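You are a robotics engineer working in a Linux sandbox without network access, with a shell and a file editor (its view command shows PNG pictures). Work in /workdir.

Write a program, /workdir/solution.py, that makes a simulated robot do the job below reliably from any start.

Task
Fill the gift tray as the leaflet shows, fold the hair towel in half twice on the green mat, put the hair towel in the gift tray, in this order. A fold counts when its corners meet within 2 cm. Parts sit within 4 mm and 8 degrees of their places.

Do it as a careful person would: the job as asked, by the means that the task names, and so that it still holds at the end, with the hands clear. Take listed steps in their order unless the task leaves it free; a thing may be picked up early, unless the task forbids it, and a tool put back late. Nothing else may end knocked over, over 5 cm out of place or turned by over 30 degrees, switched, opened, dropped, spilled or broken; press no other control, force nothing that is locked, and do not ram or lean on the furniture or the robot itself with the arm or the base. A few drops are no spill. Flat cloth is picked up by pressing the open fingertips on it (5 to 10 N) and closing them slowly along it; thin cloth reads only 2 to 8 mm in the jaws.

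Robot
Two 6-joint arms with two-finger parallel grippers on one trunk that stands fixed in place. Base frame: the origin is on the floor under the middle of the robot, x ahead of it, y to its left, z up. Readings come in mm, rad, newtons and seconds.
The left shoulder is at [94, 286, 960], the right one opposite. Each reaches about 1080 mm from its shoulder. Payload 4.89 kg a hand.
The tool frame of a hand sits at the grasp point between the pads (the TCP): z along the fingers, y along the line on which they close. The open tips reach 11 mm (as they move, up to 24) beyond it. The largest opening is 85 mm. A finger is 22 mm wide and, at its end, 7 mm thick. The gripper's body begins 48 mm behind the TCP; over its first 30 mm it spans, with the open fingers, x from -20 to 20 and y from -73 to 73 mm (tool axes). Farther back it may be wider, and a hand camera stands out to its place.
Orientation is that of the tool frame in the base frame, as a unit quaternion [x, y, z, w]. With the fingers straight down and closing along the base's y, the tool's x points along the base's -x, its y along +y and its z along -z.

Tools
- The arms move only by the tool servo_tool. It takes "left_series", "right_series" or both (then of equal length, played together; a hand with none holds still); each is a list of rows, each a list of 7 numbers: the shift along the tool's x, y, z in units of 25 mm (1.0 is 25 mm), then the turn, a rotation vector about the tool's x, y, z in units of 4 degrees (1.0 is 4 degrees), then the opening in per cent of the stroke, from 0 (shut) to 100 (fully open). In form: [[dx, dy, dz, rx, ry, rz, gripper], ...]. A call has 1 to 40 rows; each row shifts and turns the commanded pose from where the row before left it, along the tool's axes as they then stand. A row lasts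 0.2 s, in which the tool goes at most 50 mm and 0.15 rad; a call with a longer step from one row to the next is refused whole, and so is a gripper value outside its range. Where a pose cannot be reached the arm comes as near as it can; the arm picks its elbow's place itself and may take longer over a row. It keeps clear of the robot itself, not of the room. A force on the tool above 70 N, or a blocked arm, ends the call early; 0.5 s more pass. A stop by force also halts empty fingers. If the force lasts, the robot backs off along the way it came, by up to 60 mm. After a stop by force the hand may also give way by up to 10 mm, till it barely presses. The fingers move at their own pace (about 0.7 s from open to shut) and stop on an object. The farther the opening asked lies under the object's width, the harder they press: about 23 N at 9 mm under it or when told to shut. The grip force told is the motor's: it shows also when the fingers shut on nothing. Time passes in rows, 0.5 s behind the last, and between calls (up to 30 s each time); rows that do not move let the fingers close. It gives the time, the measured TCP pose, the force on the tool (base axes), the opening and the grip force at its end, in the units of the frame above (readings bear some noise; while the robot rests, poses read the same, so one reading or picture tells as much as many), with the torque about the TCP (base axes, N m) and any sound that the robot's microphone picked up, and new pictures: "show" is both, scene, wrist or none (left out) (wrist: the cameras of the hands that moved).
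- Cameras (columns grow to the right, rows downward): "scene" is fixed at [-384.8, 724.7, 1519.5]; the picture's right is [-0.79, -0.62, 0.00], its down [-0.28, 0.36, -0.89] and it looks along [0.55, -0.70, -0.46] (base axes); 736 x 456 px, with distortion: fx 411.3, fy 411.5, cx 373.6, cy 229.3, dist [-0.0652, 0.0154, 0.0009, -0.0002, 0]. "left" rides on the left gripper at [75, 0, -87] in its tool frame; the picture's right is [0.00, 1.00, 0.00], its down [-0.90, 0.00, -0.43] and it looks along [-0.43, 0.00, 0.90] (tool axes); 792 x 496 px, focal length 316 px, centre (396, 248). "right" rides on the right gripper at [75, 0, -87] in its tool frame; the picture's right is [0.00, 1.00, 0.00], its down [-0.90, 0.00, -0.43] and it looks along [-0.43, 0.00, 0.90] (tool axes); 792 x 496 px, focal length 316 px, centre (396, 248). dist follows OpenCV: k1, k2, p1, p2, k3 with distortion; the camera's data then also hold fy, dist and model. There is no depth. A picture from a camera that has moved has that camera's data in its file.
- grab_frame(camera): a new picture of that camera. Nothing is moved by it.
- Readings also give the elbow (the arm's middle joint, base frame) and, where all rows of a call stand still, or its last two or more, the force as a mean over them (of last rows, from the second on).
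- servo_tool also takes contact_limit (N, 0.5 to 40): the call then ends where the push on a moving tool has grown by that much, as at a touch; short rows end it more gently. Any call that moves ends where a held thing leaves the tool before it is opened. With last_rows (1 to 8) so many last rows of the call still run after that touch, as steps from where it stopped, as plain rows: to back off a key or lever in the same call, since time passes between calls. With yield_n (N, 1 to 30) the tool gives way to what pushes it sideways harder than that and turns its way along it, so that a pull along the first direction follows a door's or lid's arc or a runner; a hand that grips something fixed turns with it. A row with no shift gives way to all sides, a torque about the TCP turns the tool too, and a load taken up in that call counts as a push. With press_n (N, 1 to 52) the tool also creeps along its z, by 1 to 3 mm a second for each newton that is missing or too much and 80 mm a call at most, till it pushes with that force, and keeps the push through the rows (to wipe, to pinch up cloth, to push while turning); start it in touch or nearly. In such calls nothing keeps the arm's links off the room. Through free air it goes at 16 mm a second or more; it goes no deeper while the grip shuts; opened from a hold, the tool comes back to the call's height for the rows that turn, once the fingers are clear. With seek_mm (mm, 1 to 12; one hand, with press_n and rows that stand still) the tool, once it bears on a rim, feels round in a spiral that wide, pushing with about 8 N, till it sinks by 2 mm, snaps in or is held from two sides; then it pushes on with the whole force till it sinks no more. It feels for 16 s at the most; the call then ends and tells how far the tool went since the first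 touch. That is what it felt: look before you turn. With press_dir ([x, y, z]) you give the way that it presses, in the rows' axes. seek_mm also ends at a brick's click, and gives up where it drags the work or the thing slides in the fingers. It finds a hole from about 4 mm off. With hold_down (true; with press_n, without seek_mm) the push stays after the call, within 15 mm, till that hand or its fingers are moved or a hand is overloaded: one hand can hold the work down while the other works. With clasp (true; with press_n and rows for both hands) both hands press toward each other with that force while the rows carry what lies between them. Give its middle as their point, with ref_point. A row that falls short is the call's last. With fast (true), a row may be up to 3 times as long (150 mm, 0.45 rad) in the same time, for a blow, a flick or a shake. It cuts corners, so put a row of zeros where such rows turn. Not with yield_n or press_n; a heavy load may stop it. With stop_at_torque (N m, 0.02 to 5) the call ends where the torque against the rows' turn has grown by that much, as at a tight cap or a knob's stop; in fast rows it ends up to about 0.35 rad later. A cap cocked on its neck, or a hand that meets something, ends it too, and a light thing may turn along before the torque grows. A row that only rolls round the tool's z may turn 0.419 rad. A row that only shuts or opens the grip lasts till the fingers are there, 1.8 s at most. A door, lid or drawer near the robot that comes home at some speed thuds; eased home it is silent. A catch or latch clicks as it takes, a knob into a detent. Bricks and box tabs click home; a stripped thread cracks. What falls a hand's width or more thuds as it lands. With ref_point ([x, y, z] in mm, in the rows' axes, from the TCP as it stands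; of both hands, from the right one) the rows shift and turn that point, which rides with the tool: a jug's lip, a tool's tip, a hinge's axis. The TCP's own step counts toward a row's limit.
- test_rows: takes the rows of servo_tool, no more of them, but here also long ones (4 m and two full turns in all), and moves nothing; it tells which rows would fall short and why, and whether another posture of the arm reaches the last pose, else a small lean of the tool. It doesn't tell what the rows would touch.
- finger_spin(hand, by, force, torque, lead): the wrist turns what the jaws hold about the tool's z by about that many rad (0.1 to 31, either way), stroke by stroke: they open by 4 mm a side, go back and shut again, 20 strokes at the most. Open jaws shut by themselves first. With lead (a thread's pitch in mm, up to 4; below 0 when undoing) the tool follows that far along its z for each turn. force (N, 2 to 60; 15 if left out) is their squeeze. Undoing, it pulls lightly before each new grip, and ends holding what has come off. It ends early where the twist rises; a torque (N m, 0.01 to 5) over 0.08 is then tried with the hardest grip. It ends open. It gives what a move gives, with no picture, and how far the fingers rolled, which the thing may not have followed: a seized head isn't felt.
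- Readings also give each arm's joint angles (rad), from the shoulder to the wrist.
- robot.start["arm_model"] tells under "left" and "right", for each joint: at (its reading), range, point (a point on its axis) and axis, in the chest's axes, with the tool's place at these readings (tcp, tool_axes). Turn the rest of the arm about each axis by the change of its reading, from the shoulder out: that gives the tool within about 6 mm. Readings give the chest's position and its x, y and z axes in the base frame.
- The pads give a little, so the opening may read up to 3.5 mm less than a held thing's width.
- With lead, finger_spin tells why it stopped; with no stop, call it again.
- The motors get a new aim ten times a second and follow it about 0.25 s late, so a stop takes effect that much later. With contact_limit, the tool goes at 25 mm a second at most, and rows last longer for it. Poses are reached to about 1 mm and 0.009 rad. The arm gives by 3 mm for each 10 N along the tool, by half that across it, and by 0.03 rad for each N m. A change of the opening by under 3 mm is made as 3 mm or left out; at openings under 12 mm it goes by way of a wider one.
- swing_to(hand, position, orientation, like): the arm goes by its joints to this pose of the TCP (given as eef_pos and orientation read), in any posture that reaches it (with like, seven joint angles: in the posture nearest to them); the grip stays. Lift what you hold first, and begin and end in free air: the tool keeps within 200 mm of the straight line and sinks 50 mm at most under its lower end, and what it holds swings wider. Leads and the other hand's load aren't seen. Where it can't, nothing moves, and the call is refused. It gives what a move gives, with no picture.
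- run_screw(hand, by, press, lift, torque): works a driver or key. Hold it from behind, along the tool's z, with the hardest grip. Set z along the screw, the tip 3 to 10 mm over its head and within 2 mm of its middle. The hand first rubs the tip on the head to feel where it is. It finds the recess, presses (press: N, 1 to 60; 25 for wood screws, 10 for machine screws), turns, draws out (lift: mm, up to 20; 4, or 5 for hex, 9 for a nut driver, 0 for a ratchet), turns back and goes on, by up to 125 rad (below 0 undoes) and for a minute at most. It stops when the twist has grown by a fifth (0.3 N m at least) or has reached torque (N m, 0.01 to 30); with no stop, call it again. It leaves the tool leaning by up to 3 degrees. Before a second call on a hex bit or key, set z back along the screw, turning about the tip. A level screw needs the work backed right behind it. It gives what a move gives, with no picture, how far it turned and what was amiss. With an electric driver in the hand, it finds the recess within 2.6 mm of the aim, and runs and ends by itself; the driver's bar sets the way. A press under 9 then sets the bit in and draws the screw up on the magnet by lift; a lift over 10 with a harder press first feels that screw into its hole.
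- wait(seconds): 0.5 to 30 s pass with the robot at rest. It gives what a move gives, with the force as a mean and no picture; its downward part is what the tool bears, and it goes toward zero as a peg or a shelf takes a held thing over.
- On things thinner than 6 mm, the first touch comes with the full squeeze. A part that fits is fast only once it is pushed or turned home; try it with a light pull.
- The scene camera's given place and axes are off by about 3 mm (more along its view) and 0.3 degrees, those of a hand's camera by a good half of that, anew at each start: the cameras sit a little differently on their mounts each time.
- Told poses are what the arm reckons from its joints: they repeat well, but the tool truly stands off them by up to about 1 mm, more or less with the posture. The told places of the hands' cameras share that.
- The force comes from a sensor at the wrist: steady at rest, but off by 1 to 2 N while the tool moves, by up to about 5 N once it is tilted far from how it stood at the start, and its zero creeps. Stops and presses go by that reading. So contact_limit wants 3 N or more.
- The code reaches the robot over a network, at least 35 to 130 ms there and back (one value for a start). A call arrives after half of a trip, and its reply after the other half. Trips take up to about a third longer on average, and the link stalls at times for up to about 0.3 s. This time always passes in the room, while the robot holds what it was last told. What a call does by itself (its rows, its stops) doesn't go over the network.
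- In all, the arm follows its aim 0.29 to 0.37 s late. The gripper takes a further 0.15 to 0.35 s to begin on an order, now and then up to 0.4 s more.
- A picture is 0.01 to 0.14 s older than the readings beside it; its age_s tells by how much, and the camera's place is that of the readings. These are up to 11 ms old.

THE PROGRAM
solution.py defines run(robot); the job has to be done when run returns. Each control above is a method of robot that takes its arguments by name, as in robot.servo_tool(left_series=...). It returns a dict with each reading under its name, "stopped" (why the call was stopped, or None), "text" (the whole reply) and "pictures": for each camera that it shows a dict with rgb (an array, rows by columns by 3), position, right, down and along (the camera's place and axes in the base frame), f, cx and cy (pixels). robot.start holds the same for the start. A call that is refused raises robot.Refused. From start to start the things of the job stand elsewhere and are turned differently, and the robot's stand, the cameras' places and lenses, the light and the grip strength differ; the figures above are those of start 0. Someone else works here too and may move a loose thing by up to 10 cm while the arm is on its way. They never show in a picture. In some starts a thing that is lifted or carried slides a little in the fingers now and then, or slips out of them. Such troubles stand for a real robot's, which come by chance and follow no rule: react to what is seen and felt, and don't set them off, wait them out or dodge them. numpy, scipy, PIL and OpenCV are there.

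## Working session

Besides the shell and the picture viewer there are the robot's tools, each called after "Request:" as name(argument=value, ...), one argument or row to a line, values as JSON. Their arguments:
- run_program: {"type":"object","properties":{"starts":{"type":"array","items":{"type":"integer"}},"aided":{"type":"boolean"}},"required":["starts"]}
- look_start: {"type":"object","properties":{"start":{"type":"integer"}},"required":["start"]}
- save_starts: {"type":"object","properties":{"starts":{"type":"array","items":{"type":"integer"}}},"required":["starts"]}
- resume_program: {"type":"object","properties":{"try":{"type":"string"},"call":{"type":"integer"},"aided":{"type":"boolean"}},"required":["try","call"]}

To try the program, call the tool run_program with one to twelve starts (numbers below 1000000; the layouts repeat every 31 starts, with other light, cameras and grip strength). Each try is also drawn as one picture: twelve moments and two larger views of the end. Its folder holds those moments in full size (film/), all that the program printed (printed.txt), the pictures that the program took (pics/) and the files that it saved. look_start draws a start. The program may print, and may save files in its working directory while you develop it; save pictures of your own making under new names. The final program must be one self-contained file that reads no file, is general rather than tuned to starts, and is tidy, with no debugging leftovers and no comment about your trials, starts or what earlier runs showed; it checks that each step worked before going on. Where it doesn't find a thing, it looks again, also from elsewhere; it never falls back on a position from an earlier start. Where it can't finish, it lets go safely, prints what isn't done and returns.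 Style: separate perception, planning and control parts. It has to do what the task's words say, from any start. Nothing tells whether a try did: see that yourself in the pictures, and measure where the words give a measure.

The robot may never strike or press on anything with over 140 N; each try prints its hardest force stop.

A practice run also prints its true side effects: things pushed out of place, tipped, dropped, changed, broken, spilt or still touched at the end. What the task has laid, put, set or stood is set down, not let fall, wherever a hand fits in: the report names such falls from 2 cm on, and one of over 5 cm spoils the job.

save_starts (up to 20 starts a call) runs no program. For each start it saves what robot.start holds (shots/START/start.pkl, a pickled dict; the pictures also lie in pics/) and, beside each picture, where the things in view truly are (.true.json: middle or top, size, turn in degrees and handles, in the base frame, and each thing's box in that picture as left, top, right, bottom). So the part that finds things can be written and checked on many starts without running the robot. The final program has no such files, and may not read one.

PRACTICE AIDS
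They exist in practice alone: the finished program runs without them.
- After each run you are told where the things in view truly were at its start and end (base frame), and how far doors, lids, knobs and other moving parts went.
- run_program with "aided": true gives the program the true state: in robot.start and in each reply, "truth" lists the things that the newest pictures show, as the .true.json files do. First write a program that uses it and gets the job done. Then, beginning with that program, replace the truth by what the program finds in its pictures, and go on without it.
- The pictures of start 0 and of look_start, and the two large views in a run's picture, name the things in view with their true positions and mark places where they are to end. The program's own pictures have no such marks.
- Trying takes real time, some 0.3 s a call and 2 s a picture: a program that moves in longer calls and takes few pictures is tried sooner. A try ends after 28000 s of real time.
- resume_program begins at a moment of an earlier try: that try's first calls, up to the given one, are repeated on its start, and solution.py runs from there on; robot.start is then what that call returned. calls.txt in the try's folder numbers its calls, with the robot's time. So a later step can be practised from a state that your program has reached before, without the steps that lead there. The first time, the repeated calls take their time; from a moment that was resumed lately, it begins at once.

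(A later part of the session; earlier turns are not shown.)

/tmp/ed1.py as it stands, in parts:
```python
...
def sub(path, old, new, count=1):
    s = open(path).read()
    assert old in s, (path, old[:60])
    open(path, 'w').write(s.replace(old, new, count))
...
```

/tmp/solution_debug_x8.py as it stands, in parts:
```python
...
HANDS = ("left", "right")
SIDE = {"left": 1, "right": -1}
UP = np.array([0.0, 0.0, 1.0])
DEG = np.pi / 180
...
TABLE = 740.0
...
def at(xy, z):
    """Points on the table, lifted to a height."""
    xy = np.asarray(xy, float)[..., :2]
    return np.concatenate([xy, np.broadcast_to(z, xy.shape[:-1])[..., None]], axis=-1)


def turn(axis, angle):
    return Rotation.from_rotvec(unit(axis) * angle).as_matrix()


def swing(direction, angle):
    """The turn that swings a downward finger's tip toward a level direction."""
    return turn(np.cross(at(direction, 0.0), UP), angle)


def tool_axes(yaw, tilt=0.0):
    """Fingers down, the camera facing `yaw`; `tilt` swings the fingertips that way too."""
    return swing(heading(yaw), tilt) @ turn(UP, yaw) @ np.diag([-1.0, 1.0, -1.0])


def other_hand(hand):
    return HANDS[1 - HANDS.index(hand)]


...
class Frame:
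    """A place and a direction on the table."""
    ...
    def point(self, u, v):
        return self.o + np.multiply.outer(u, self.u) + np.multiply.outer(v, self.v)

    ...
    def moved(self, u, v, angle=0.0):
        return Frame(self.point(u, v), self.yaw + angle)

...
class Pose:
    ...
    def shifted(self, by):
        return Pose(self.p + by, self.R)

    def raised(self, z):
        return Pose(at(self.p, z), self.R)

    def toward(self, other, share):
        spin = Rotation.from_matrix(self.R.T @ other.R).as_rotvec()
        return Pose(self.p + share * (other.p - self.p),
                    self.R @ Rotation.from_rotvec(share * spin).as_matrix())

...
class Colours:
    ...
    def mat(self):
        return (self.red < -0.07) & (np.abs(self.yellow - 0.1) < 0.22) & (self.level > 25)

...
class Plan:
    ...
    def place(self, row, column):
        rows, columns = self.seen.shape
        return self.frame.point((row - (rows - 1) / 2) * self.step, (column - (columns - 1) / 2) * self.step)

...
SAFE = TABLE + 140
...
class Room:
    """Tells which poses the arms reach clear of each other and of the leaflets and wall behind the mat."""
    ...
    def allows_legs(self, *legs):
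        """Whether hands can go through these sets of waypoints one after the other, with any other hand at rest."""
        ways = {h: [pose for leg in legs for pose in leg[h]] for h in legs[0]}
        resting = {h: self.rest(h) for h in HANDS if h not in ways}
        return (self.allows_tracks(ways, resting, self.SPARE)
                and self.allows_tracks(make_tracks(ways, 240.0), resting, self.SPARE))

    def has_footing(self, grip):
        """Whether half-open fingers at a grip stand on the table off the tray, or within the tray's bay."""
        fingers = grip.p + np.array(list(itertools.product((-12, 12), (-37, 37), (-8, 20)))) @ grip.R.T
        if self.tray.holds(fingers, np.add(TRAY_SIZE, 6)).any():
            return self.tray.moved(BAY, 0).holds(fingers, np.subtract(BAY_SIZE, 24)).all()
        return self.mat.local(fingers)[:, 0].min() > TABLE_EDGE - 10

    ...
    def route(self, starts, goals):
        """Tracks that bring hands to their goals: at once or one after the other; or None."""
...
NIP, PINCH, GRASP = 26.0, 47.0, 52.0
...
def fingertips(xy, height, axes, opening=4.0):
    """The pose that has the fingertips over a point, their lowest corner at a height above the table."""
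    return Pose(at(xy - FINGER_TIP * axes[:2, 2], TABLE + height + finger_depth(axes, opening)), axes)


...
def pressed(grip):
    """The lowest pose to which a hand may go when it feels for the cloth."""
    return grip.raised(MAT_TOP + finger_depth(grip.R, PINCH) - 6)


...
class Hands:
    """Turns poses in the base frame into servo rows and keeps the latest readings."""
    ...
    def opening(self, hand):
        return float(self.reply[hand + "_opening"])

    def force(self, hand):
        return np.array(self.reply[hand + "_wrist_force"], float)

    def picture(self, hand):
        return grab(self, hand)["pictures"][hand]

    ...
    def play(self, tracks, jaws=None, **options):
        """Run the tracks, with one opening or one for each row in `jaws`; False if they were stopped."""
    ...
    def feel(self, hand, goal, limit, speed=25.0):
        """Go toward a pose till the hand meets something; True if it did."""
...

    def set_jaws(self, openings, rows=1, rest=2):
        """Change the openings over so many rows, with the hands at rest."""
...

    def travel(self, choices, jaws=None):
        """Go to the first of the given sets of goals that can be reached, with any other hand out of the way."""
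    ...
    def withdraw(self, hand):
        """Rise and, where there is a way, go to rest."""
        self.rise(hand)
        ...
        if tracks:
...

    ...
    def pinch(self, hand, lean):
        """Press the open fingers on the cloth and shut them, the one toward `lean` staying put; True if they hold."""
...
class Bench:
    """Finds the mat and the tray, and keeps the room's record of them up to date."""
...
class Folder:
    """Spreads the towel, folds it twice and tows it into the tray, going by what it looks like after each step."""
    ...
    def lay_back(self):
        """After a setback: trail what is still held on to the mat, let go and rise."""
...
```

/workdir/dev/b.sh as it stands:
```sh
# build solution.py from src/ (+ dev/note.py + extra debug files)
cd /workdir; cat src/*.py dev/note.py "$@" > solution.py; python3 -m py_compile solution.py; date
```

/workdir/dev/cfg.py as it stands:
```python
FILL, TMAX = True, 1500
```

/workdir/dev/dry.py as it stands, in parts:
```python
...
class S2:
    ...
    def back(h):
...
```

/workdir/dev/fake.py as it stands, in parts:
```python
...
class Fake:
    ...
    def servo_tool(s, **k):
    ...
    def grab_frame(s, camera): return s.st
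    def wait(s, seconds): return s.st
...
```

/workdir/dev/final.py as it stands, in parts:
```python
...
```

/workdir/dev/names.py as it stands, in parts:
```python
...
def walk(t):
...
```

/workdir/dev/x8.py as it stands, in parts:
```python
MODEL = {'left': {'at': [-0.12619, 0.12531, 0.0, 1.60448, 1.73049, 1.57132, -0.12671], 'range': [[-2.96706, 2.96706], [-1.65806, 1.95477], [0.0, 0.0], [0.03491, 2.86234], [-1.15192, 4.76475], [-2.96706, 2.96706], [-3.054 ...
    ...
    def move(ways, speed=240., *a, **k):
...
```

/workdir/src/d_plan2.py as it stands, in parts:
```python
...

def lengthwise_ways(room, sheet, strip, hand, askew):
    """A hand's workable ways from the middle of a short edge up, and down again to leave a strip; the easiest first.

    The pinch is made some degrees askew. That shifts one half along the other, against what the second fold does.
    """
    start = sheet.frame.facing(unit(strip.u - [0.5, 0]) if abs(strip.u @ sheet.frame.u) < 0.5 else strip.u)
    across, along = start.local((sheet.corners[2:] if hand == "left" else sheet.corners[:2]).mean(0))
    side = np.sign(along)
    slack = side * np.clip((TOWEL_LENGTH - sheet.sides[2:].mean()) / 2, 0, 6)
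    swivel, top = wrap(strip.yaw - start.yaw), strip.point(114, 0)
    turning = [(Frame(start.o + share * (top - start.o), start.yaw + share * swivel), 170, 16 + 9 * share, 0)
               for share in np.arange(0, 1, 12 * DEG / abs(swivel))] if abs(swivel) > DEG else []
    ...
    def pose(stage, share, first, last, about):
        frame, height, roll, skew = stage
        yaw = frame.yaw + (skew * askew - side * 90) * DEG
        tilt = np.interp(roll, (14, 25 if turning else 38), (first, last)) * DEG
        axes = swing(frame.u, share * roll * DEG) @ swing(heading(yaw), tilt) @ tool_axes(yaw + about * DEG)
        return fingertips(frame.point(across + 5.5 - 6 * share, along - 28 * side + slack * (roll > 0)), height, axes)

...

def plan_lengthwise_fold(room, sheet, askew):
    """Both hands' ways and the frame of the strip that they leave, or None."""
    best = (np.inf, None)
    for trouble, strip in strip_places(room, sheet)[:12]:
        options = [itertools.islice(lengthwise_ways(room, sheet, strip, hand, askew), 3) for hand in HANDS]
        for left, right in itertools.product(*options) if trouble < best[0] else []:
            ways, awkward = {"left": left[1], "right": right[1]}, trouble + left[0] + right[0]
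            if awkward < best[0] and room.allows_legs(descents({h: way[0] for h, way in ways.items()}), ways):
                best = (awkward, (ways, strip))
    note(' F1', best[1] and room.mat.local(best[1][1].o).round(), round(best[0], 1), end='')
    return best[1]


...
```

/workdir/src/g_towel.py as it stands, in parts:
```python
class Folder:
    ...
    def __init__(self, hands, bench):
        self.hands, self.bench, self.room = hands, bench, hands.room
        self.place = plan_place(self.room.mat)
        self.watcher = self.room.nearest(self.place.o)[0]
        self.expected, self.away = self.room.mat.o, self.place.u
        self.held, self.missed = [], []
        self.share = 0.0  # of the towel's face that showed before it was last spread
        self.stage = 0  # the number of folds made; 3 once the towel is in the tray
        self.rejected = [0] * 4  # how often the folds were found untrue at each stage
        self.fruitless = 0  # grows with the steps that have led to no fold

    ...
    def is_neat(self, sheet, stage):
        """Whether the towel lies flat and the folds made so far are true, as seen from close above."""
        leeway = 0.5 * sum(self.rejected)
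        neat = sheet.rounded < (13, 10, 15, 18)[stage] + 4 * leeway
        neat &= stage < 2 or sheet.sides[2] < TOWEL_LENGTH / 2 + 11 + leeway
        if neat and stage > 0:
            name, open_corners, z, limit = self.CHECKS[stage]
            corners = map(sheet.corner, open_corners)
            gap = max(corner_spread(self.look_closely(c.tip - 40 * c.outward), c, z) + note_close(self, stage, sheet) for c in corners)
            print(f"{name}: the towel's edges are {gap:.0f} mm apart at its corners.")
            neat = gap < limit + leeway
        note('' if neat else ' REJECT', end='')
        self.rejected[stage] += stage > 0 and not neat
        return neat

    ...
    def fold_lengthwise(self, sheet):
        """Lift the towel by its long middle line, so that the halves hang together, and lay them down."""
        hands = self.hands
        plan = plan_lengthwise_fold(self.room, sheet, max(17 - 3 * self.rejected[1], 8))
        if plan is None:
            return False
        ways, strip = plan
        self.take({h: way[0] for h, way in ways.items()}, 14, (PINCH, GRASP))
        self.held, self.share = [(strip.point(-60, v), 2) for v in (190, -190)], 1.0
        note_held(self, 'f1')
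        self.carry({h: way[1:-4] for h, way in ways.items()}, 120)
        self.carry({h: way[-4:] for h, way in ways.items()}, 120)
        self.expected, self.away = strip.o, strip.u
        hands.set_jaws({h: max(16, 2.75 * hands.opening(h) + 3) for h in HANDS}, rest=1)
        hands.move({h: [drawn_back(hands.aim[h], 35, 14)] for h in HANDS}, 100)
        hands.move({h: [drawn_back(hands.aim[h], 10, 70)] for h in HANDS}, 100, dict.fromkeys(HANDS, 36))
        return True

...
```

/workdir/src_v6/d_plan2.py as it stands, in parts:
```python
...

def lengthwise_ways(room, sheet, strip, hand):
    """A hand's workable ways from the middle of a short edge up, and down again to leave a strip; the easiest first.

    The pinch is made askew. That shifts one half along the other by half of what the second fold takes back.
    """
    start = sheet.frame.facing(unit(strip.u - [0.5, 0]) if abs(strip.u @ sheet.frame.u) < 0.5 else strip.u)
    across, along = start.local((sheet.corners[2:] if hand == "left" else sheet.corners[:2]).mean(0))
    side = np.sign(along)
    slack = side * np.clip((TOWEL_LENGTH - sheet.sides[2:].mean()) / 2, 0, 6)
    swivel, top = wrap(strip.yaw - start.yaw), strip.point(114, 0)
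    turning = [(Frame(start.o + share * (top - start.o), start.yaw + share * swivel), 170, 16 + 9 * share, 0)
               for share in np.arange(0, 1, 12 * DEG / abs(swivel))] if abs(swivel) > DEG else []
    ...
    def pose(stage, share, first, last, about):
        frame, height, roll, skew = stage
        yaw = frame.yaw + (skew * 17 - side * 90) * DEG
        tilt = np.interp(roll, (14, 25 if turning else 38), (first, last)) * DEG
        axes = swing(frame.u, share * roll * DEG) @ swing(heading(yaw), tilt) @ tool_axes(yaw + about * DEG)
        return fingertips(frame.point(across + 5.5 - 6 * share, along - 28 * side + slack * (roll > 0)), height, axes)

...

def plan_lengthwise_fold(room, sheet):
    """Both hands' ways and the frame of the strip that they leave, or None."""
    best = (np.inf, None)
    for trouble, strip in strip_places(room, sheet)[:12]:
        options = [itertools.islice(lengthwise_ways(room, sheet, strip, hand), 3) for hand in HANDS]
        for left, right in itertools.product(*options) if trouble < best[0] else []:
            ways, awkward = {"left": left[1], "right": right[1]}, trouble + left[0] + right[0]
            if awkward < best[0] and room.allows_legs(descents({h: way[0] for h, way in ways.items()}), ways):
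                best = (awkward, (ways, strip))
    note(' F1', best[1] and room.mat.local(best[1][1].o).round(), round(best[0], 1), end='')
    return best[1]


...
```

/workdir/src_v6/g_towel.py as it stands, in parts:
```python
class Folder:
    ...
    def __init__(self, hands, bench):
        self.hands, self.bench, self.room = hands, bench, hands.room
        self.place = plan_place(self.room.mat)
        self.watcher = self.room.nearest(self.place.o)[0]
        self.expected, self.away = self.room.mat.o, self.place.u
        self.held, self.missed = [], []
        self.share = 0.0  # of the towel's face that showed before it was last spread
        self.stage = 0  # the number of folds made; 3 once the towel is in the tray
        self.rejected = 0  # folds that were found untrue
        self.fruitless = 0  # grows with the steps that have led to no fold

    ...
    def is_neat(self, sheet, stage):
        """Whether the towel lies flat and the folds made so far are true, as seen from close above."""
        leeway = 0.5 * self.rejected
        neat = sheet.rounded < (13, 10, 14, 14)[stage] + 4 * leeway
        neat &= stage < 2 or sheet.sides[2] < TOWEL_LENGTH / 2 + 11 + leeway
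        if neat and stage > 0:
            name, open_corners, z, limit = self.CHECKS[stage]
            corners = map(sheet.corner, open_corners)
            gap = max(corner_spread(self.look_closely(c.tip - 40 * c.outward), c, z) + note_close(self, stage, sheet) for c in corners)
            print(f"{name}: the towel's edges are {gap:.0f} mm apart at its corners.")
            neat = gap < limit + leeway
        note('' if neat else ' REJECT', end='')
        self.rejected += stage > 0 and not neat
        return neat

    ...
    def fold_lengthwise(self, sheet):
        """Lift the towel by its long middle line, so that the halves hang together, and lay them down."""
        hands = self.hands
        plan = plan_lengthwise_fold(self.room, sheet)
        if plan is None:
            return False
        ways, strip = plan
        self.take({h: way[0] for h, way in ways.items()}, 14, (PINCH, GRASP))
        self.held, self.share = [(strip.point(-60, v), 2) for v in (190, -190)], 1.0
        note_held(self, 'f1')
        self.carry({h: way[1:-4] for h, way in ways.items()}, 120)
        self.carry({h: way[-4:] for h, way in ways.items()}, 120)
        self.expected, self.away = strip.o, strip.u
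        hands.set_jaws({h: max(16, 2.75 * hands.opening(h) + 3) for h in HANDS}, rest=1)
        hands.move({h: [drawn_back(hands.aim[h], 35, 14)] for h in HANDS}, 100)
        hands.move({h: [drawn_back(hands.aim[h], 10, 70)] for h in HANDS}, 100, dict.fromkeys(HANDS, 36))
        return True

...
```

```bash
cd /workdir && head -1 dev/x8.py > dev/x9.py && cat >> dev/x9.py <<'E'
def tc(robot):
    t = [t for t in robot.grab_frame(camera='scene')['truth'] if 'towel' in t['name']]
    return t and [round(c[2]) for c in t[0]['own_corners']]
def plan2(room, hand, start, place, turned):
    for lean, slant, shift, reach, across in itertools.product((15, 0, 30), (0, -40, 40), (0, -80, 80, 130), (0, 20, 35), (0, 90)):
        line = place.moved(0, shift, SIDE[hand] * (90 + slant) * DEG)
        outward = {h: swing(room.outward(h, line.o), reach * DEG) for h in HANDS}
        axes = swing(-line.u, lean * DEG) @ outward[hand] @ tool_axes(place.yaw + turned * DEG)
        way = [start, fingertips(line.point(-140, 0), 420, axes), fingertips(line.point(140, 0), 25, axes)]
        out = way[-1].shifted(at(130 * line.u, 0.))
        axes = swing(line.u, 15 * DEG) @ outward[other_hand(hand)] @ tool_axes(place.yaw + across * DEG)
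        grip = fingertips(line.point(-50, 0), 2, axes, PINCH)
        holding = {other_hand(hand): [grip.raised(SAFE), pressed(grip), pressed(grip)], hand: [way[-1], way[-1], out]}
        if room.has_footing(grip) and room.allows_legs(holding) and room.allows_legs({hand: way[1:]}):
            print('plan', turned, lean, slant, shift, reach, across, end=' ')
            return way, grip, out
TURNS = (170, 90, -90, 0)
def run(robot):
    st = {**robot.grab_frame(camera='right'), **robot.wait(seconds=0.5)}; st['arm_model'] = MODEL
    class R:
        start = st
        def __getattr__(s, k): return getattr(robot, k)
    room = Room(st); hands = Hands(R(), room); room.mat = Frame(np.array([825., -205]), 0.); room.tray = room.mat.moved(55, 390); room.filled = True
    hands.jaws = dict.fromkeys(HANDS, 0.0); f = Folder(hands, Bench(hands)); hands.set_jaws(dict.fromkeys(HANDS, 30))
    hand, helper = 'right', 'left'
    for turned in TURNS:
        try:
            plan = plan2(room, hand, hands.aim[hand], f.place, turned)
            if plan is None: print('no plan', turned); continue
            way, grip, out = plan
            hands.travel([{hand: way[1]}], {hand: 30}); z = tc(robot); print(z, end=' ')
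            if max(z) < 850: print('FREE'); return
            hands.move({hand: way[2:]}, 150, eased=True)
            hands.play(room.route(hands.aim, {helper: grip.raised(TABLE + 100)}), {helper: PINCH})
            hands.feel(helper, pressed(grip), 4); hands.pinch(helper, (0., 0.)); print('held', hands.opening(helper), end=' ')
            s = hands.aim[hand]
            for share in (.25, .5, .75, 1):
                hit = hands.feel(hand, s.toward(out, share), 20); print(hands.force(hand).round().tolist(), hands.opening(helper), end=' ')
                if hit: break
            hands.picture(hand)
            hands.set_jaws({helper: 45}); hands.withdraw(helper); hands.move({hand: [hands.aim[hand].raised(TABLE + 200)]}, 120); z = tc(robot); print(z)
            if max(z) < 850: print('FREE'); return
        except Setback as e: print('Setback', e); f.lay_back()
E
bash dev/b.sh dev/cfg.py dev/x9.py; cat dev/t_unhook.py | head -30
```

```text
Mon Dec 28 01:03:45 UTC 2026
import sys; sys.argv=sys.argv[:1]
exec(open('dev/dry.py').read().split("if __name__")[0])
for i in (0,1,4,5,7,8,9,12,14,28,3,17,18,24,20):
  for h in HANDS:
    T=things(i); m=T.get('green mat') or dict(top=[855,175],yaw=0); M=Frame(np.array(m['top'][:2],float),m['yaw']*DEG+np.pi/2)
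    r=Fake(i); hands=Hands(r,Room(r.start)); hands.room.mat=M; hands.room.tray=M.moved(55,390); hands.room.filled=True; t=time.time()
    f=Folder(hands,Bench(hands)); log.clear(); hands.face(f.place.o,450,[bearing(f.away)],[f.watcher],slants=(10,17,24,32,40),lead=10)
    try: f.unhook(h); f.lay_back()
    except Setback as e: log.append(str(e))
    print(i,h[0],log,f'{time.time()-t:.0f}s',end=' | ' if h=='left' else '\n')
```

Request:
resume_program(
  try="058_start1003",
  call=266,
  aided=true,
)

```text
start 1003: the program ran to its end; ended at 881 s after 63 calls; force stops 0; side effects: wk towel is still touched; picture: runs/060_start1003/film.png
truly, at the start (base frame, mm): mini shampoo middle [698.0, 336.0, 782.0], turned -28.0 degrees; mini conditioner middle [687.0, 228.0, 782.0], turned 70.0 degrees; mini shower gel middle [695.0, 152.0, 782.0], turned 89.0 degrees; wrapped soap middle [685.0, 61.0, 760.0], turned -78.0 degrees; hair towel middle [859.0, -228.0, 764.0], its own corners [[844.0, -238.0, 745.0], [966.0, -328.0, 746.0], [947.0, -169.0, 745.0], [737.0, -91.0, 745.0]], 33% lying open; green mat top [825.0, -205.0, 742.0], turned -90.0 degrees; gift tray top [914.0, 185.0, 745.0], turned 180.0 degrees; gift tray middle [880.0, 185.0, 757.0], turned 180.0 degrees
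truly, at the end (base frame, mm): mini shampoo middle [782.0, 282.0, 787.0], turned -28.0 degrees; mini conditioner middle [782.0, 224.0, 787.0], turned 70.0 degrees; mini shower gel middle [781.0, 166.0, 787.0], turned 89.0 degrees; wrapped soap middle [781.0, 95.0, 765.0], turned 0.0 degrees; hair towel middle [782.0, -306.0, 783.0], its own corners [[786.0, -153.0, 746.0], [787.0, -294.0, 745.0], [719.0, -275.0, 779.0], [759.0, -448.0, 933.0]], 28% lying open; green mat top [825.0, -205.0, 742.0], turned -90.0 degrees; gift tray top [914.0, 185.0, 745.0], turned 180.0 degrees; red mailer left inner wall middle [783.0, -611.0, 741.0], turned to -0.0 degrees (shut 90.0, open 0.0); red mailer left wall top middle [783.0, -640.0, 741.0], turned to -0.0 degrees (shut 90.0, open 0.0); red mailer left outer wall middle [783.0, -670.0, 741.0], turned to -0.0 degrees (shut 90.0, open 0.0); red mailer left back ear middle [859.0, -678.0, 741.0], turned to 0.0 degrees (shut 90.0, open 0.0); red mailer left lid wing middle [938.0, -689.0, 741.0], turned to 0.0 degrees (shut 90.0, open 0.0); red mailer middle [783.0, -785.0, 741.0], turned -90.0 degrees; red mailer back wall middle [861.0, -785.0, 741.0], turned to -0.0 degrees (shut 90.0, open 0.0); red mailer lid middle [937.0, -785.0, 741.0], turned to -0.0 degrees (shut 90.0, open 0.0)
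truly, parts that move: red mailer left inner wall turns from 90 (shut) to 0 (open) degrees: -0 at the start, -0 to -0 on the way, -0 at the end; red mailer left wall top turns from 90 (shut) to 0 (open) degrees: -0 at the start, -0 to -0 on the way, -0 at the end; red mailer left back ear turns from 90 (shut) to 0 (open) degrees: 0 at the start, 0 to 0 on the way, 0 at the end; red mailer left outer wall turns from 90 (shut) to 0 (open) degrees: -0 at the start, -0 to -0 on the way, -0 at the end; red mailer left lid wing turns from 90 (shut) to 0 (open) degrees: 0 at the start, 0 to 0 on the way, 0 at the end; red mailer back wall turns from 90 (shut) to 0 (open) degrees: -0 at the start, -0 to -0 on the way, -0 at the end; red mailer lid turns from 90 (shut) to 0 (open) degrees: -0 at the start, -0 to -0 on the way, -0 at the end; red mailer tuck flap turns from 90 (shut) to 0 (open) degrees: -0 at the start, -0 to -0 on the way, -0 at the end
plan 170 15 -40 130 35 90 [851, 745, 957, 1180] held 6.0 [-2.0, 1.0, 0.0] 6.0 [-2.0, 0.0, 0.0] 0.0 [745, 768, 745, 936]
plan 90 15 0 0 20 0 [822, 745, 931, 1181] held 5.2 [-1.0, 1.0, 0.0] 5.2 [-1.0, 1.0, 0.0] 4.8 [-0.0, 2.0, 0.0] 5.2 [-1.0, 1.0, -0.0] 0.0 [745, 748, 745, 934]
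plan -90 15 0 0 20 0 [808, 745, 928, 1192] held 6.4 [-0.0, 2.0, 0.0] 6.4 [1.0, 15.0, -1.0] 7.6 [-1.0, 1.0, -0.0] 0.0 [747, 745, 770, 950]
plan 0 15 0 0 20 0 [798, 745, 912, 1174] held 8.0 [-1.0, 5.0, 0.0] 8.0 [-0.0, 15.0, 0.0] 8.4 [-1.0, 13.0, 0.0] 8.0 [746, 745, 779, 933]
```

```bash
cd /workdir; head -1 dev/x8.py > dev/x10.py && cat >> dev/x10.py <<'E'
def tc(robot):
    t = [t for t in robot.grab_frame(camera='scene')['truth'] if 'towel' in t['name']]
    return t and [round(c[2]) for c in t[0]['own_corners']]
ORDER = ['wide', 'pump', 'rub', 'twist', 'shake', 'side+', 'side-', 'hard']
def run(robot):
    st = {**robot.grab_frame(camera='right'), **robot.wait(seconds=0.5)}; st['arm_model'] = MODEL
    class R:
        start = st
        def __getattr__(s, k): return getattr(robot, k)
    room = Room(st); hands = Hands(R(), room); room.mat = Frame(np.array([825., -205]), 0.); room.tray = room.mat.moved(55, 390); room.filled = True
    hands.jaws = dict.fromkeys(HANDS, 0.0); f = Folder(hands, Bench(hands)); hands.set_jaws(dict.fromkeys(HANDS, 30))
    h = 'right'; o = np.array([790., -220]); A = tool_axes(0.)
    up = fingertips(o, 170, A)
    hands.travel([{h: fingertips(o + [0, 150], 420, A)}]); hands.move({h: [up]}, 120)
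    def rub(axes, n, jaws, ways):
        hands.move({h: [fingertips(o, 60, axes, jaws)]}, 120, {h: jaws}); hands.feel(h, fingertips(o, -2, axes, jaws), 4)
        s = hands.aim[h]
        hands.move({h: [w(s) for w in ways]}, 70, press_n=n, press_dir=[float(v) for v in -axes[2]])
        hands.move({h: [hands.aim[h].shifted(60 * UP)]}, 120)
    sh = lambda x, y: (lambda s: s.shifted(np.array([x, y, 0.])))
    cross = [sh(0, 60), sh(0, -60), sh(0, 0), sh(50, 0), sh(-50, 0), sh(0, 0)]
    for a in ORDER:
        try:
            if a == 'wide': hands.set_jaws({h: 85}, rest=6)
            if a == 'pump':
                for v in (0, 85, 0, 85): hands.set_jaws({h: v}, rest=4)
            if a == 'rub': rub(A, 4, 70, cross)
            if a == 'hard': rub(A, 25, 70, cross)
            if a == 'twist': rub(A, 8, 30, [lambda s, k=k: Pose(s.p, turn(UP, k * DEG) @ s.R) for k in (70, 0, -70, 0)])
            if a == 'shake':
                z = [0, 0, 0, 0, 0, 0, 50]
                robot.servo_tool(right_series=[r for ax in (2, 1, 0) for sg in (1, -1, 1, -1) for r in ([sg * 3. * (i == ax) for i in range(6)] + [50],)] + [z], fast=True)
            if a[:4] == 'side': rub(swing(np.array([0, 1. if a[4] == '+' else -1.]), 40 * DEG) @ A, 8, 10, cross)
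            hands.move({h: [up]}, 120); z = tc(robot); print(a, z)
            if max(z) < 830: print('FREE'); return
        except Setback as e: print(a, 'Setback', e); hands.move({h: [hands.aim[h].raised(up.p[2]), up]}, 120)
E
bash dev/b.sh dev/cfg.py dev/x10.py
```

```text
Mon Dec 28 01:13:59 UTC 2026
```

Request:
resume_program(
  try="058_start1003",
  call=266,
  aided=true,
)

```text
start 1003: the program crashed; ended at 665 s after 3 calls; force stops 0; side effects: wk towel is still touched; picture: runs/061_start1003/film.png
truly, at the start (base frame, mm): mini shampoo middle [698.0, 336.0, 782.0], turned -28.0 degrees; mini conditioner middle [687.0, 228.0, 782.0], turned 70.0 degrees; mini shower gel middle [695.0, 152.0, 782.0], turned 89.0 degrees; wrapped soap middle [685.0, 61.0, 760.0], turned -78.0 degrees; hair towel middle [859.0, -228.0, 764.0], its own corners [[844.0, -238.0, 745.0], [966.0, -328.0, 746.0], [947.0, -169.0, 745.0], [737.0, -91.0, 745.0]], 33% lying open; green mat top [825.0, -205.0, 742.0], turned -90.0 degrees; gift tray top [914.0, 185.0, 745.0], turned 180.0 degrees; gift tray middle [880.0, 185.0, 757.0], turned 180.0 degrees
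truly, at the end (base frame, mm): mini shampoo middle [782.0, 282.0, 787.0], turned -28.0 degrees; mini conditioner middle [782.0, 224.0, 787.0], turned 70.0 degrees; mini shower gel middle [781.0, 166.0, 787.0], turned 89.0 degrees; wrapped soap middle [781.0, 95.0, 765.0], turned 0.0 degrees; hair towel middle [601.0, -329.0, 904.0], its own corners [[504.0, -261.0, 779.0], [615.0, -325.0, 737.0], [660.0, -298.0, 892.0], [587.0, -305.0, 1125.0]], 11% lying open; green mat top [825.0, -205.0, 742.0], turned -90.0 degrees; gift tray top [914.0, 185.0, 745.0], turned 180.0 degrees
Traceback (most recent call last):
  File "solution.py", line 2163, in run
    hands.travel([{h: fingertips(o + [0, 150], 420, A)}]); hands.move({h: [up]}, 120)
    ~~~~~~~~~~~~^^^^^^^^^^^^^^^^^^^^^^^^^^^^^^^^^^^^^^^^^
  File "solution.py", line 1397, in travel
    raise Setback("no way to get there")
<run_path>.Setback: no way to get there
```

```bash
cd /workdir && python3 - <<'E'
s=open('dev/x10.py').read()
s=s.replace("hands.travel([{h: fingertips(o + [0, 150], 420, A)}])","hands.travel([{h: fingertips(o + d, z, A)} for z in (400, 350, 300, 250) for d in ([0, 100], [0, 0], [-40, 0], [-80, 0])])")
open('dev/x10.py','w').write(s)
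E
bash dev/b.sh dev/cfg.py dev/x10.py
```

```text
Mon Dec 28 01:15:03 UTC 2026
```

Request:
resume_program(
  try="058_start1003",
  call=266,
  aided=true,
)

```text
start 1003: the program ran to its end; ended at 770 s after 47 calls; force stops 0; side effects: wk towel is still touched; picture: runs/062_start1003/film.png
truly, at the start (base frame, mm): mini shampoo middle [698.0, 336.0, 782.0], turned -28.0 degrees; mini conditioner middle [687.0, 228.0, 782.0], turned 70.0 degrees; mini shower gel middle [695.0, 152.0, 782.0], turned 89.0 degrees; wrapped soap middle [685.0, 61.0, 760.0], turned -78.0 degrees; hair towel middle [859.0, -228.0, 764.0], its own corners [[844.0, -238.0, 745.0], [966.0, -328.0, 746.0], [947.0, -169.0, 745.0], [737.0, -91.0, 745.0]], 33% lying open; green mat top [825.0, -205.0, 742.0], turned -90.0 degrees; gift tray top [914.0, 185.0, 745.0], turned 180.0 degrees; gift tray middle [880.0, 185.0, 757.0], turned 180.0 degrees
truly, at the end (base frame, mm): mini shampoo middle [782.0, 282.0, 787.0], turned -28.0 degrees; mini conditioner middle [782.0, 224.0, 787.0], turned 70.0 degrees; mini shower gel middle [781.0, 166.0, 787.0], turned 89.0 degrees; wrapped soap middle [781.0, 95.0, 765.0], turned 0.0 degrees; hair towel middle [738.0, -295.0, 784.0], its own corners [[673.0, -153.0, 745.0], [677.0, -283.0, 745.0], [813.0, -290.0, 762.0], [769.0, -245.0, 920.0]], 23% lying open; green mat top [825.0, -205.0, 742.0], turned -90.0 degrees; gift tray top [914.0, 185.0, 745.0], turned 180.0 degrees; red mailer left inner wall middle [783.0, -611.0, 741.0], turned to -0.0 degrees (shut 90.0, open 0.0)
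truly, parts that move: red mailer left inner wall turns from 90 (shut) to 0 (open) degrees: -0 at the start, -0 to -0 on the way, -0 at the end; red mailer left wall top turns from 90 (shut) to 0 (open) degrees: -0 at the start, -0 to -0 on the way, -0 at the end; red mailer left outer wall turns from 90 (shut) to 0 (open) degrees: -0 at the start, -0 to -0 on the way, -0 at the end
wide [745, 745, 766, 925]
pump [745, 745, 766, 924]
rub [745, 745, 763, 921]
twist [745, 745, 764, 912]
shake [745, 745, 764, 912]
side+ [745, 745, 763, 906]
side- [745, 745, 763, 905]
hard [745, 745, 762, 921]
```

```bash
cd /workdir
cp -r src src_hook && cp src_v6/* src/ && python3 - <<'E'
exec(open('/tmp/ed5.py').read().split("P='src/b_see")[0])
P='src/d_plan2.py'
sub(P,"def lengthwise_ways(room, sheet, strip, hand):","def lengthwise_ways(room, sheet, strip, hand, askew):")
sub(P,"The pinch is made askew. That shifts one half along the other by half of what the second fold takes back.","The pinch is made some degrees askew. That shifts one half along the other, against what the second fold does.")
sub(P,"(skew * 17 - side * 90)","(skew * askew - side * 90)")
sub(P,"def plan_lengthwise_fold(room, sheet):","def plan_lengthwise_fold(room, sheet, askew):")
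sub(P,"lengthwise_ways(room, sheet, strip, hand), 3)","lengthwise_ways(room, sheet, strip, hand, askew), 3)")
P='src/g_towel.py'
sub(P,"self.rejected = 0  # folds that were found untrue","self.rejected = [0] * 4  # how often the folds were found untrue at each stage")
sub(P,"leeway = 0.5 * self.rejected","leeway = 0.5 * sum(self.rejected)")
sub(P,"(13, 10, 14, 14)[stage]","(13, 10, 15, 18)[stage]")
sub(P,"self.rejected += stage > 0","self.rejected[stage] += stage > 0")
sub(P,"plan_lengthwise_fold(self.room, sheet)","plan_lengthwise_fold(self.room, sheet, max(17 - 3 * self.rejected[1], 8))")
E
python3 dev/final.py; python3 dev/names.py | tail -5; diff final_058.py solution.py; sed -n 1,700p solution.py > /tmp/p1.txt; wc /tmp/p1.txt; sed -n 1,420p solution.py
```

```text
1996 lines; long: []
unused height take
unused half ways
unused part ways
unused pulled fold_crosswise
unused end stow
1043c1043
< def lengthwise_ways(room, sheet, strip, hand):
---
> def lengthwise_ways(room, sheet, strip, hand, askew):
1046c1046
<     The pinch is made askew. That shifts one half along the other by half of what the second fold takes back.
---
>     The pinch is made some degrees askew. That shifts one half along the other, against what the second fold does.
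1065c1065
<         yaw = frame.yaw + (skew * 17 - side * 90) * DEG
---
>         yaw = frame.yaw + (skew * askew - side * 90) * DEG
1097c1097
< def plan_lengthwise_fold(room, sheet):
---
> def plan_lengthwise_fold(room, sheet, askew):
1101c1101
<         options = [itertools.islice(lengthwise_ways(room, sheet, strip, hand), 3) for hand in HANDS]
---
>         options = [itertools.islice(lengthwise_ways(room, sheet, strip, hand, askew), 3) for hand in HANDS]
1716c1716
<         self.rejected = 0  # folds that were found untrue
---
>         self.rejected = [0] * 4  # how often the folds were found untrue at each stage
1782,1783c1782,1783
<         leeway = 0.5 * self.rejected
<         neat = sheet.rounded < (13, 10, 14, 14)[stage] + 4 * leeway
---
>         leeway = 0.5 * sum(self.rejected)
>         neat = sheet.rounded < (13, 10, 15, 18)[stage] + 4 * leeway
1791c1791
<         self.rejected += stage > 0 and not neat
---
>         self.rejected[stage] += stage > 0 and not neat
1863c1863
<         plan = plan_lengthwise_fold(self.room, sheet)
---
>         plan = plan_lengthwise_fold(self.room, sheet, max(17 - 3 * self.rejected[1], 8))
  700  4089 32811 /tmp/p1.txt
"""Fill the gift tray, fold the hair towel twice on the mat and lay it in the tray.

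The hand cameras find the mat, the tray and the parts. Each part is gripped from above, lowered into its place by
touch and looked at there. The towel is then spread out, folded along its length, folded across and towed over the
tray's wall into the bay. It is looked at after each step, and opened out again where a fold is not true.

The file has five parts: geometry, perception, planning, control and the job itself.
"""

import collections
import contextlib
import itertools
from dataclasses import dataclass

import cv2
import numpy as np
from scipy import ndimage, optimize
from scipy.spatial.transform import Rotation

HANDS = ("left", "right")
SIDE = {"left": 1, "right": -1}
UP = np.array([0.0, 0.0, 1.0])
DEG = np.pi / 180

# Sizes of the things and of the gripper, in mm. On the table, u points to the back and v to the left.
TABLE = 740.0
MAT_TOP = TABLE + 2
MAT_SIZE = (336.0, 480.0)
MAT_COLOUR = np.array([76.0, 100.0, 86.5])
TABLE_EDGE, LEAFLET_FOOT, LEAFLET_HEIGHT, WALL = -193.0, 236.0, 268.0, 510.0  # along u, from the mat's middle
TRAY_SIZE = (268.0, 268.0)
TRAY_FLOOR = TABLE + 5
TRAY_RIM = TABLE + 35
WELL_RIM = TABLE + 26
POCKET_RIM = TABLE + 21.5
WELL_RADIUS = 19.9
WELL_ROW = -99.0
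POCKET_SIZE = (36.0, 58.0)
DIVIDER = -65.8
BAY = 34.0
BAY_SIZE = (190.0, 258.0)
BOTTLE_RADIUS, BOTTLE_HEIGHT, SHOULDER_HEIGHT, CAP_RADIUS = 16.0, 84.0, 64.0, 11.5
SOAP_SIZE = (28.0, 50.0, 40.0)
TOWEL_WIDTH, TOWEL_LENGTH = 272.0, 415.0
STRIPE = 16.0  # the white stripe's width; it begins at the towel's middle, on the side away from the white hem
STROKE = 85.0
FINGER_TIP = 21.0
CAMERA = np.array([75.0, 0.0, -87.0])


@dataclass(frozen=True)
class Part:
    name: str
    hue: float | None
    seat: float
    width: float = 2 * BOTTLE_RADIUS
    height: float = BOTTLE_HEIGHT
    grip: float = BOTTLE_HEIGHT - 24  # the grasp point's height above its foot
    slide: float = 27.0  # how far it can slide down in the fingers and still be held
    rim: float = WELL_RIM


# The leaflet's order, with each bottle's hue and each part's place along the tray's front row.
PARTS = (Part("shampoo", hue=120.0, seat=98.0),
         Part("conditioner", hue=285.0, seat=40.0),
         Part("shower gel", hue=208.0, seat=-18.0),
         Part("soap", hue=None, seat=-89.7, width=SOAP_SIZE[0], height=SOAP_SIZE[2], grip=47.0, slide=15.0,
              rim=POCKET_RIM))


class Setback(Exception):
    """A step did not work out and has to be tried again or given up."""


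# ================================================================ geometry

def unit(v):
    v = np.asarray(v, float)
    return v / max(np.linalg.norm(v), 1e-9)


def length(v):
    return float(np.linalg.norm(v))


def heading(angle):
    return np.array([np.cos(angle), np.sin(angle)])


def bearing(v):
    return float(np.arctan2(v[1], v[0]))


def leftward(v):
    return np.array([-v[1], v[0]])


def wrap(angle, period=2 * np.pi):
    return (angle + period / 2) % period - period / 2


def at(xy, z):
    """Points on the table, lifted to a height."""
    xy = np.asarray(xy, float)[..., :2]
    return np.concatenate([xy, np.broadcast_to(z, xy.shape[:-1])[..., None]], axis=-1)


def turn(axis, angle):
    return Rotation.from_rotvec(unit(axis) * angle).as_matrix()


def swing(direction, angle):
    """The turn that swings a downward finger's tip toward a level direction."""
    return turn(np.cross(at(direction, 0.0), UP), angle)


def tool_axes(yaw, tilt=0.0):
    """Fingers down, the camera facing `yaw`; `tilt` swings the fingertips that way too."""
    return swing(heading(yaw), tilt) @ turn(UP, yaw) @ np.diag([-1.0, 1.0, -1.0])


def other_hand(hand):
    return HANDS[1 - HANDS.index(hand)]


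@dataclass
class Frame:
    """A place and a direction on the table."""
    o: np.ndarray
    yaw: float

    @property
    def u(self):
        return heading(self.yaw)

    @property
    def v(self):
        return leftward(self.u)

    def point(self, u, v):
        return self.o + np.multiply.outer(u, self.u) + np.multiply.outer(v, self.v)

    def local(self, xy):
        return (np.asarray(xy)[..., :2] - self.o) @ np.array([self.u, self.v]).T

    def moved(self, u, v, angle=0.0):
        return Frame(self.point(u, v), self.yaw + angle)

    def facing(self, direction, period=np.pi):
        """The same rectangle, with the one of its like directions that is nearest to a given one."""
        return Frame(self.o, bearing(direction) + wrap(self.yaw - bearing(direction), period))

    def holds(self, xy, size):
        return (np.abs(self.local(xy)) < np.array(size) / 2).all(-1)

    def corners(self, size):
        return self.point(np.array([-1, 1, 1, -1]) * size[0] / 2, np.array([-1, -1, 1, 1]) * size[1] / 2)


@dataclass
class Pose:
    p: np.ndarray
    R: np.ndarray

    def shifted(self, by):
        return Pose(self.p + by, self.R)

    def raised(self, z):
        return Pose(at(self.p, z), self.R)

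    def toward(self, other, share):
        spin = Rotation.from_matrix(self.R.T @ other.R).as_rotvec()
        return Pose(self.p + share * (other.p - self.p),
                    self.R @ Rotation.from_rotvec(share * spin).as_matrix())

    def angle_to(self, other):
        return float(np.arccos(np.clip((np.trace(self.R.T @ other.R) - 1) / 2, -1, 1)))


# ============================================================== perception

class Colours:
    """Colour classes of a picture, from ratios that the light's strength does not change."""

    def __init__(self, rgb):
        r, g, b = np.moveaxis(rgb + 4.0, -1, 0)
        self.rgb, self.red, self.yellow, self.level = rgb, np.log(r / g), np.log(g / b), g

    def mat(self):
        return (self.red < -0.07) & (np.abs(self.yellow - 0.1) < 0.22) & (self.level > 25)

    def terry(self):
        return (self.yellow > 0.63) & (self.red > 0.08) & (self.red < 0.55)

    def wood(self):
        return (self.red > 0.1) & (self.red < 0.7) & (self.yellow > 0.12) & (self.yellow < 0.63)

    def pale(self):
        return (self.red > -0.13) & (self.red + self.yellow < 0.42) & (self.yellow > -0.1) & (self.level > 90)

    def cream(self):
        return self.pale() & (self.yellow > 0.1) & (self.red + self.yellow < 0.34)

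    def hued(self, hue, spread=30, level=0.1):
        h, s, v = np.moveaxis(cv2.cvtColor(self.rgb / np.float32(255), cv2.COLOR_RGB2HSV), -1, 0)
        return (np.abs(wrap(h - hue, 360)) < spread) & (s > np.where(v > 0.6, 0.15, 0.25)) & (v > level)

    def own(self, part):
        """The colour that tells a part from the others."""
        return self.pale() & (self.yellow < 0.26) if part.hue is None else self.hued(part.hue, 18, 0.25)


@dataclass
class Plan:
    """A top view of one level: rows run along the frame's u, columns along its v."""
    rgb: np.ndarray
    seen: np.ndarray
    frame: Frame
    step: float

    def place(self, row, column):
        rows, columns = self.seen.shape
        return self.frame.point((row - (rows - 1) / 2) * self.step, (column - (columns - 1) / 2) * self.step)

    def places(self):
        return self.place(*np.indices(self.seen.shape))


class View:
    """A hand camera's picture; `error` is how far the camera's given place is off, `gains` undo its colour cast."""

    def __init__(self, picture, opening, error=0.0, gains=None):
        self.rgb = (picture["rgb"] * (1.0 if gains is None else gains)).astype(np.float32)
        self.eye = np.array(picture["position"]) - error
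        self.axes = np.array([picture[k] for k in ("right", "down", "along")])
        self.focal, self.centre = picture["f"], np.array([picture["cx"], picture["cy"]]) - 0.5
        side = np.array([[0.11, 0.075], [0.16, 0.28], [0.38, 0.31], [1.1, 0.8], [1.1, 2.0]])
        side += np.array([[0.37, 0.05], [0.48, 0.06], [0.66, 0.1], [0.5, 0.0], [0.5, 0.0]]) * opening / STROKE
        gripper = self.centre + self.focal * np.vstack([side, side[::-1] * [-1, 1]])
        self.clear = cv2.fillPoly(np.ones(self.rgb.shape[:2], np.float32), [gripper.astype(np.int32)], 0)

    def project(self, points):
        ray = (points - self.eye) @ self.axes.T
        return self.centre + self.focal * ray[..., :2] / np.maximum(ray[..., 2:], 1e-3)

    def sample(self, image, points):
        """The image's values at a grid of points in the room."""
        return cv2.remap(image, self.project(points).astype(np.float32), None, cv2.INTER_LINEAR)

    def plan(self, frame, size, z, step):
        plan = Plan(None, np.zeros((int(size[0] / step), int(size[1] / step)), bool), frame, step)
        points = at(plan.places(), z)
        blur = max(0.6, 0.4 * step * self.focal / (self.eye[2] - z))
        plan.rgb = self.sample(cv2.GaussianBlur(self.rgb, (0, 0), blur), points)
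        plan.seen = self.sample(self.clear, points) > 0.99
        return plan


def disc(radius, step, inner=-1.0):
    """An averaging kernel in the shape of a disc or ring."""
    reach = int(20 / step)
    r = np.hypot(*np.mgrid[-reach:reach + 1, -reach:reach + 1]) * step
    kernel = np.clip((radius - r) / step + 0.5, 0, 1) * np.clip((r - inner) / step + 0.5, 0, 1)
    return (kernel / kernel.sum()).astype(np.float32)


def best_rectangle(plan, votes, size, yaws, border, allowed=True):
    """The rectangle that has the most votes inside and the fewest around it, and its share of them."""
    reach = int((np.hypot(*size) / 2 + 1.5 * border) / plan.step)
    offsets = np.moveaxis(np.mgrid[-reach:reach + 1, -reach:reach + 1], 0, -1) * plan.step
    best = (-np.inf, None)
    for yaw in yaws:
        outside = (np.abs(Frame(np.zeros(2), yaw).local(offsets)) - np.array(size) / 2).max(-1)
        kernel = (np.clip(-outside / plan.step * 2, -1, 1) * (outside < border)).astype(np.float32)
        score = np.where(allowed, cv2.filter2D(votes.astype(np.float32), -1, kernel,
                                               borderType=cv2.BORDER_CONSTANT), -np.inf)
        peak = np.unravel_index(score.argmax(), score.shape)
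        if score[peak] > best[0]:
            best = (score[peak], Frame(plan.place(*peak), plan.frame.yaw + yaw))
    return best[1], best[0] * plan.step ** 2 / np.prod(size)


def find_mat_and_tray(views):
    """Rough frames of the mat and the tray, both facing the back of the table, or None."""
    room = Frame(np.array([720.0, 50.0]), 0.0), (1150, 1600)
    plans = [view.plan(*room, MAT_TOP, 5.0) for view in views]
    tones = [Colours(plan.rgb) for plan in plans]
    votes = sum(p.seen * (c.mat() * 1.0 - c.wood()) for p, c in zip(plans, tones))
    mat, share = best_rectangle(plans[0], np.sign(votes), MAT_SIZE, np.arange(0, 180, 1.5) * DEG, 30)
    if share < 0.45:
        return None
    votes, marks = 0, 0
    for view, plan, tone in zip(views, plans, tones):
        green = plan.seen & tone.mat() & mat.holds(plan.places(), MAT_SIZE)
        if green.sum() > 200:
            higher = view.plan(*room, TRAY_RIM - 8, 5.0)
            colours = Colours(higher.rgb)
            dark = colours.level < 1.1 * np.median(tone.level[green])
            votes += higher.seen * (colours.wood() * (dark * 2.0 - 1) - colours.mat())
            marks += higher.seen & (colours.hued(PARTS[1].hue) | colours.hued(PARTS[2].hue))
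    places = plans[0].places()
    beside = np.linalg.norm(places - mat.o, axis=-1) < 600
    tray, share = best_rectangle(plans[0], np.sign(votes), TRAY_SIZE, np.arange(0, 90, 1.5) * DEG, 20, beside)
    marks = (marks > 0) & (np.linalg.norm(places - tray.o, axis=-1) < 300)
    if share < 0.45 or marks.sum() < 10:
        return None
    mat = mat.facing(tray.o - np.median(places[marks], axis=0))
    return mat, tray.facing(mat.u, np.pi / 2)


def white_balance(view, mat):
    """The gains that give the mat its own colour in a view, or None where too little of it is seen."""
    plan = view.plan(mat, np.array(MAT_SIZE) - 20, MAT_TOP, 4.0)
    green = plan.seen & Colours(plan.rgb).mat()
    return MAT_COLOUR / np.median(plan.rgb[green], axis=0) if green.sum() > 300 else None


def rim_model():
    """Points on the tops of the tray's inner walls, with the directions across these walls."""
    ring = heading(np.arange(0, 360, 10) * DEG).T
    points = [at([WELL_ROW, part.seat] + WELL_RADIUS * ring, WELL_RIM) for part in PARTS[:3]]
    across = [ring] * 3
    for axis, side in itertools.product(np.eye(2), (-1, 1)):
        along = np.outer(np.linspace(-0.42, 0.42, 12), axis[::-1] * POCKET_SIZE)
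        points.append(at([WELL_ROW, PARTS[3].seat] + side * axis * POCKET_SIZE / 2 + along, POCKET_RIM))
        across.append(np.tile(axis, (12, 1)))
    points.append(at([[DIVIDER, v] for v in np.linspace(-120, 120, 48)], TRAY_RIM))
    across.append(np.tile([1.0, 0.0], (48, 1)))
    return np.vstack(points), at(np.vstack(across), 0.0)


def match(view, image, guess, probes, reach, angle, hidden=False):
    """Shift and turn a pattern to where the image is brightest on its first probes against the others."""
    level, clear = np.log(cv2.GaussianBlur(image, (0, 0), 0.7) + 4), view.clear * np.logical_not(hidden)

    def contrast(moves):
        frames = [guess.moved(*move) for move in moves]
        on, *off = (np.array([at(f.point(p[:, 0], p[:, 1]), p[:, 2]) for f in frames]) for p in probes)
        step = view.sample(level, on) - np.mean([view.sample(level, p) for p in off], axis=0)
        seen = view.sample(clear, on) > 0.99
        return (0.4 * np.tanh(step / 0.4) * seen).sum(1) / np.maximum(seen.sum(1), 0.4 * seen.shape[1])

    move, spans = np.zeros(3), np.array([reach, reach, angle])
    for counts in ((int(1.5 * reach) | 1,) * 2 + (9,), (7, 7, 7), (7, 7, 7)):
        axes = [np.unique(np.linspace(-span, span, count)) for span, count in zip(spans, counts)]
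        moves = move + np.array(list(itertools.product(*axes)))
        scores = contrast(moves)
        move, spans = moves[scores.argmax()], spans * 2 / (np.array(counts) - 1)
    return guess.moved(*move), float(scores.max())


def fit_tray(view, guess, reach=6.0):
    """The tray's frame from the light tops of its inner walls, or None where they are not near the guess."""
    points, across = rim_model()
    parts = ndimage.binary_dilation(ndimage.binary_opening(Colours(view.rgb).pale(), iterations=3), iterations=4)
    tray, score = match(view, view.rgb[..., 0], guess, (points, points - 2.8 * across, points + 2.8 * across),
                        reach, 0.4 * reach * DEG, parts)
    return tray if score > 0.12 else None


def find_bottle(view, hue, around, size, foot):
    """Where a bottle of this hue stands: a white cap over a coloured shoulder."""
    step = 1.0
    caps = view.plan(around, size, foot + BOTTLE_HEIGHT, step)
    white = np.log(caps.rgb.min(-1) + 4)
    standing_out = cv2.filter2D(white, -1, disc(CAP_RADIUS - 1, step) - disc(CAP_RADIUS + 4, step, CAP_RADIUS + 1))
    capped = cv2.filter2D(Colours(caps.rgb).pale() * np.float32(caps.seen), -1, disc(CAP_RADIUS - 2, step))
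    colour = Colours(view.plan(around, size, foot + SHOULDER_HEIGHT, step).rgb).hued(hue)
    ringed = cv2.filter2D(np.float32(colour), -1, disc(BOTTLE_RADIUS - 0.5, step, CAP_RADIUS + 1.5))
    score = np.clip(standing_out, 0, None) * ringed * (capped > 0.8)
    peak = np.unravel_index(score.argmax(), score.shape)
    if score[peak] < 0.08:
        return None
    ring = heading(np.arange(0, 360, 10) * DEG).T
    probes = [at((CAP_RADIUS + side) * ring, foot + BOTTLE_HEIGHT) for side in (-1.5, 1.5)]
    return match(view, view.rgb.min(-1), Frame(caps.place(*peak), 0.0), probes, 2.5, 0.0)[0]


def find_soap(view, around, size, foot):
    """The frame of the standing soap's pale top, u across it."""
    top = foot + SOAP_SIZE[2]
    plan = view.plan(around, size, top, 1.5)
    colours = Colours(plan.rgb)
    cream = colours.cream() & (colours.level > 0.5 * np.percentile(colours.level[plan.seen], 99.5))
    soap, share = best_rectangle(plan, plan.seen * (cream * 2.0 - 1), SOAP_SIZE[:2], np.arange(0, 180, 6) * DEG, 6)
    if share < 1.0:
        return None
    probes = [[], []]
    for axis, side, share in itertools.product(np.eye(2), (-1, 1), np.linspace(-0.4, 0.4, 10)):
        edge = (side * axis / 2 + share * axis[::-1]) * SOAP_SIZE[:2]
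        probes[0].append(edge - 1.5 * side * axis)
        probes[1].append(edge + 1.5 * side * axis)
    paleness = view.rgb[..., 2] ** 2 / (view.rgb[..., 0] + 4)
    return match(view, paleness, soap, [at(p, top) for p in probes], 3.5, 6 * DEG)[0]


def find_part(view, part, around, size, foot=TABLE):
    if part.hue is None:
        return find_soap(view, around, size, foot)
    return find_bottle(view, part.hue, around, size, foot)


def patches(view, part, around):
    """The places on the table that show enough of a part's colour, the likeliest first."""
    plan = view.plan(around, (520, 900), TABLE + 25, 2.0)
    labels, count = ndimage.label(ndimage.binary_opening(Colours(plan.rgb).own(part) & plan.seen, np.ones((6, 6))))
    found = [plan.places()[labels == k + 1] for k in range(count)]
    return sorted((patch.mean(0) for patch in found if 450 < len(patch) * plan.step ** 2 < 4500),
                  key=lambda xy: length(xy - around.o))


def fallen_bottle(views, part, near):
    """The pose of a bottle's middle, z toward its cap, from its outline in several views, and how well that fits."""
    ring = heading(np.arange(0, 360, 30) * DEG).T
    foot, label, shoulder = (at(BOTTLE_RADIUS * ring, z - BOTTLE_HEIGHT / 2) for z in (0, 30, SHOULDER_HEIGHT))
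    shapes = np.vstack([foot, shoulder, at(CAP_RADIUS * ring, BOTTLE_HEIGHT / 2)]), np.vstack([foot, label])
    windows = []
    for view in views:
        colours, middle = Colours(view.rgb), view.project(at(near, TABLE + 25)).round()
        masks = ndimage.binary_closing(colours.own(part) | colours.pale(), np.ones((7, 7))), colours.own(part)
```

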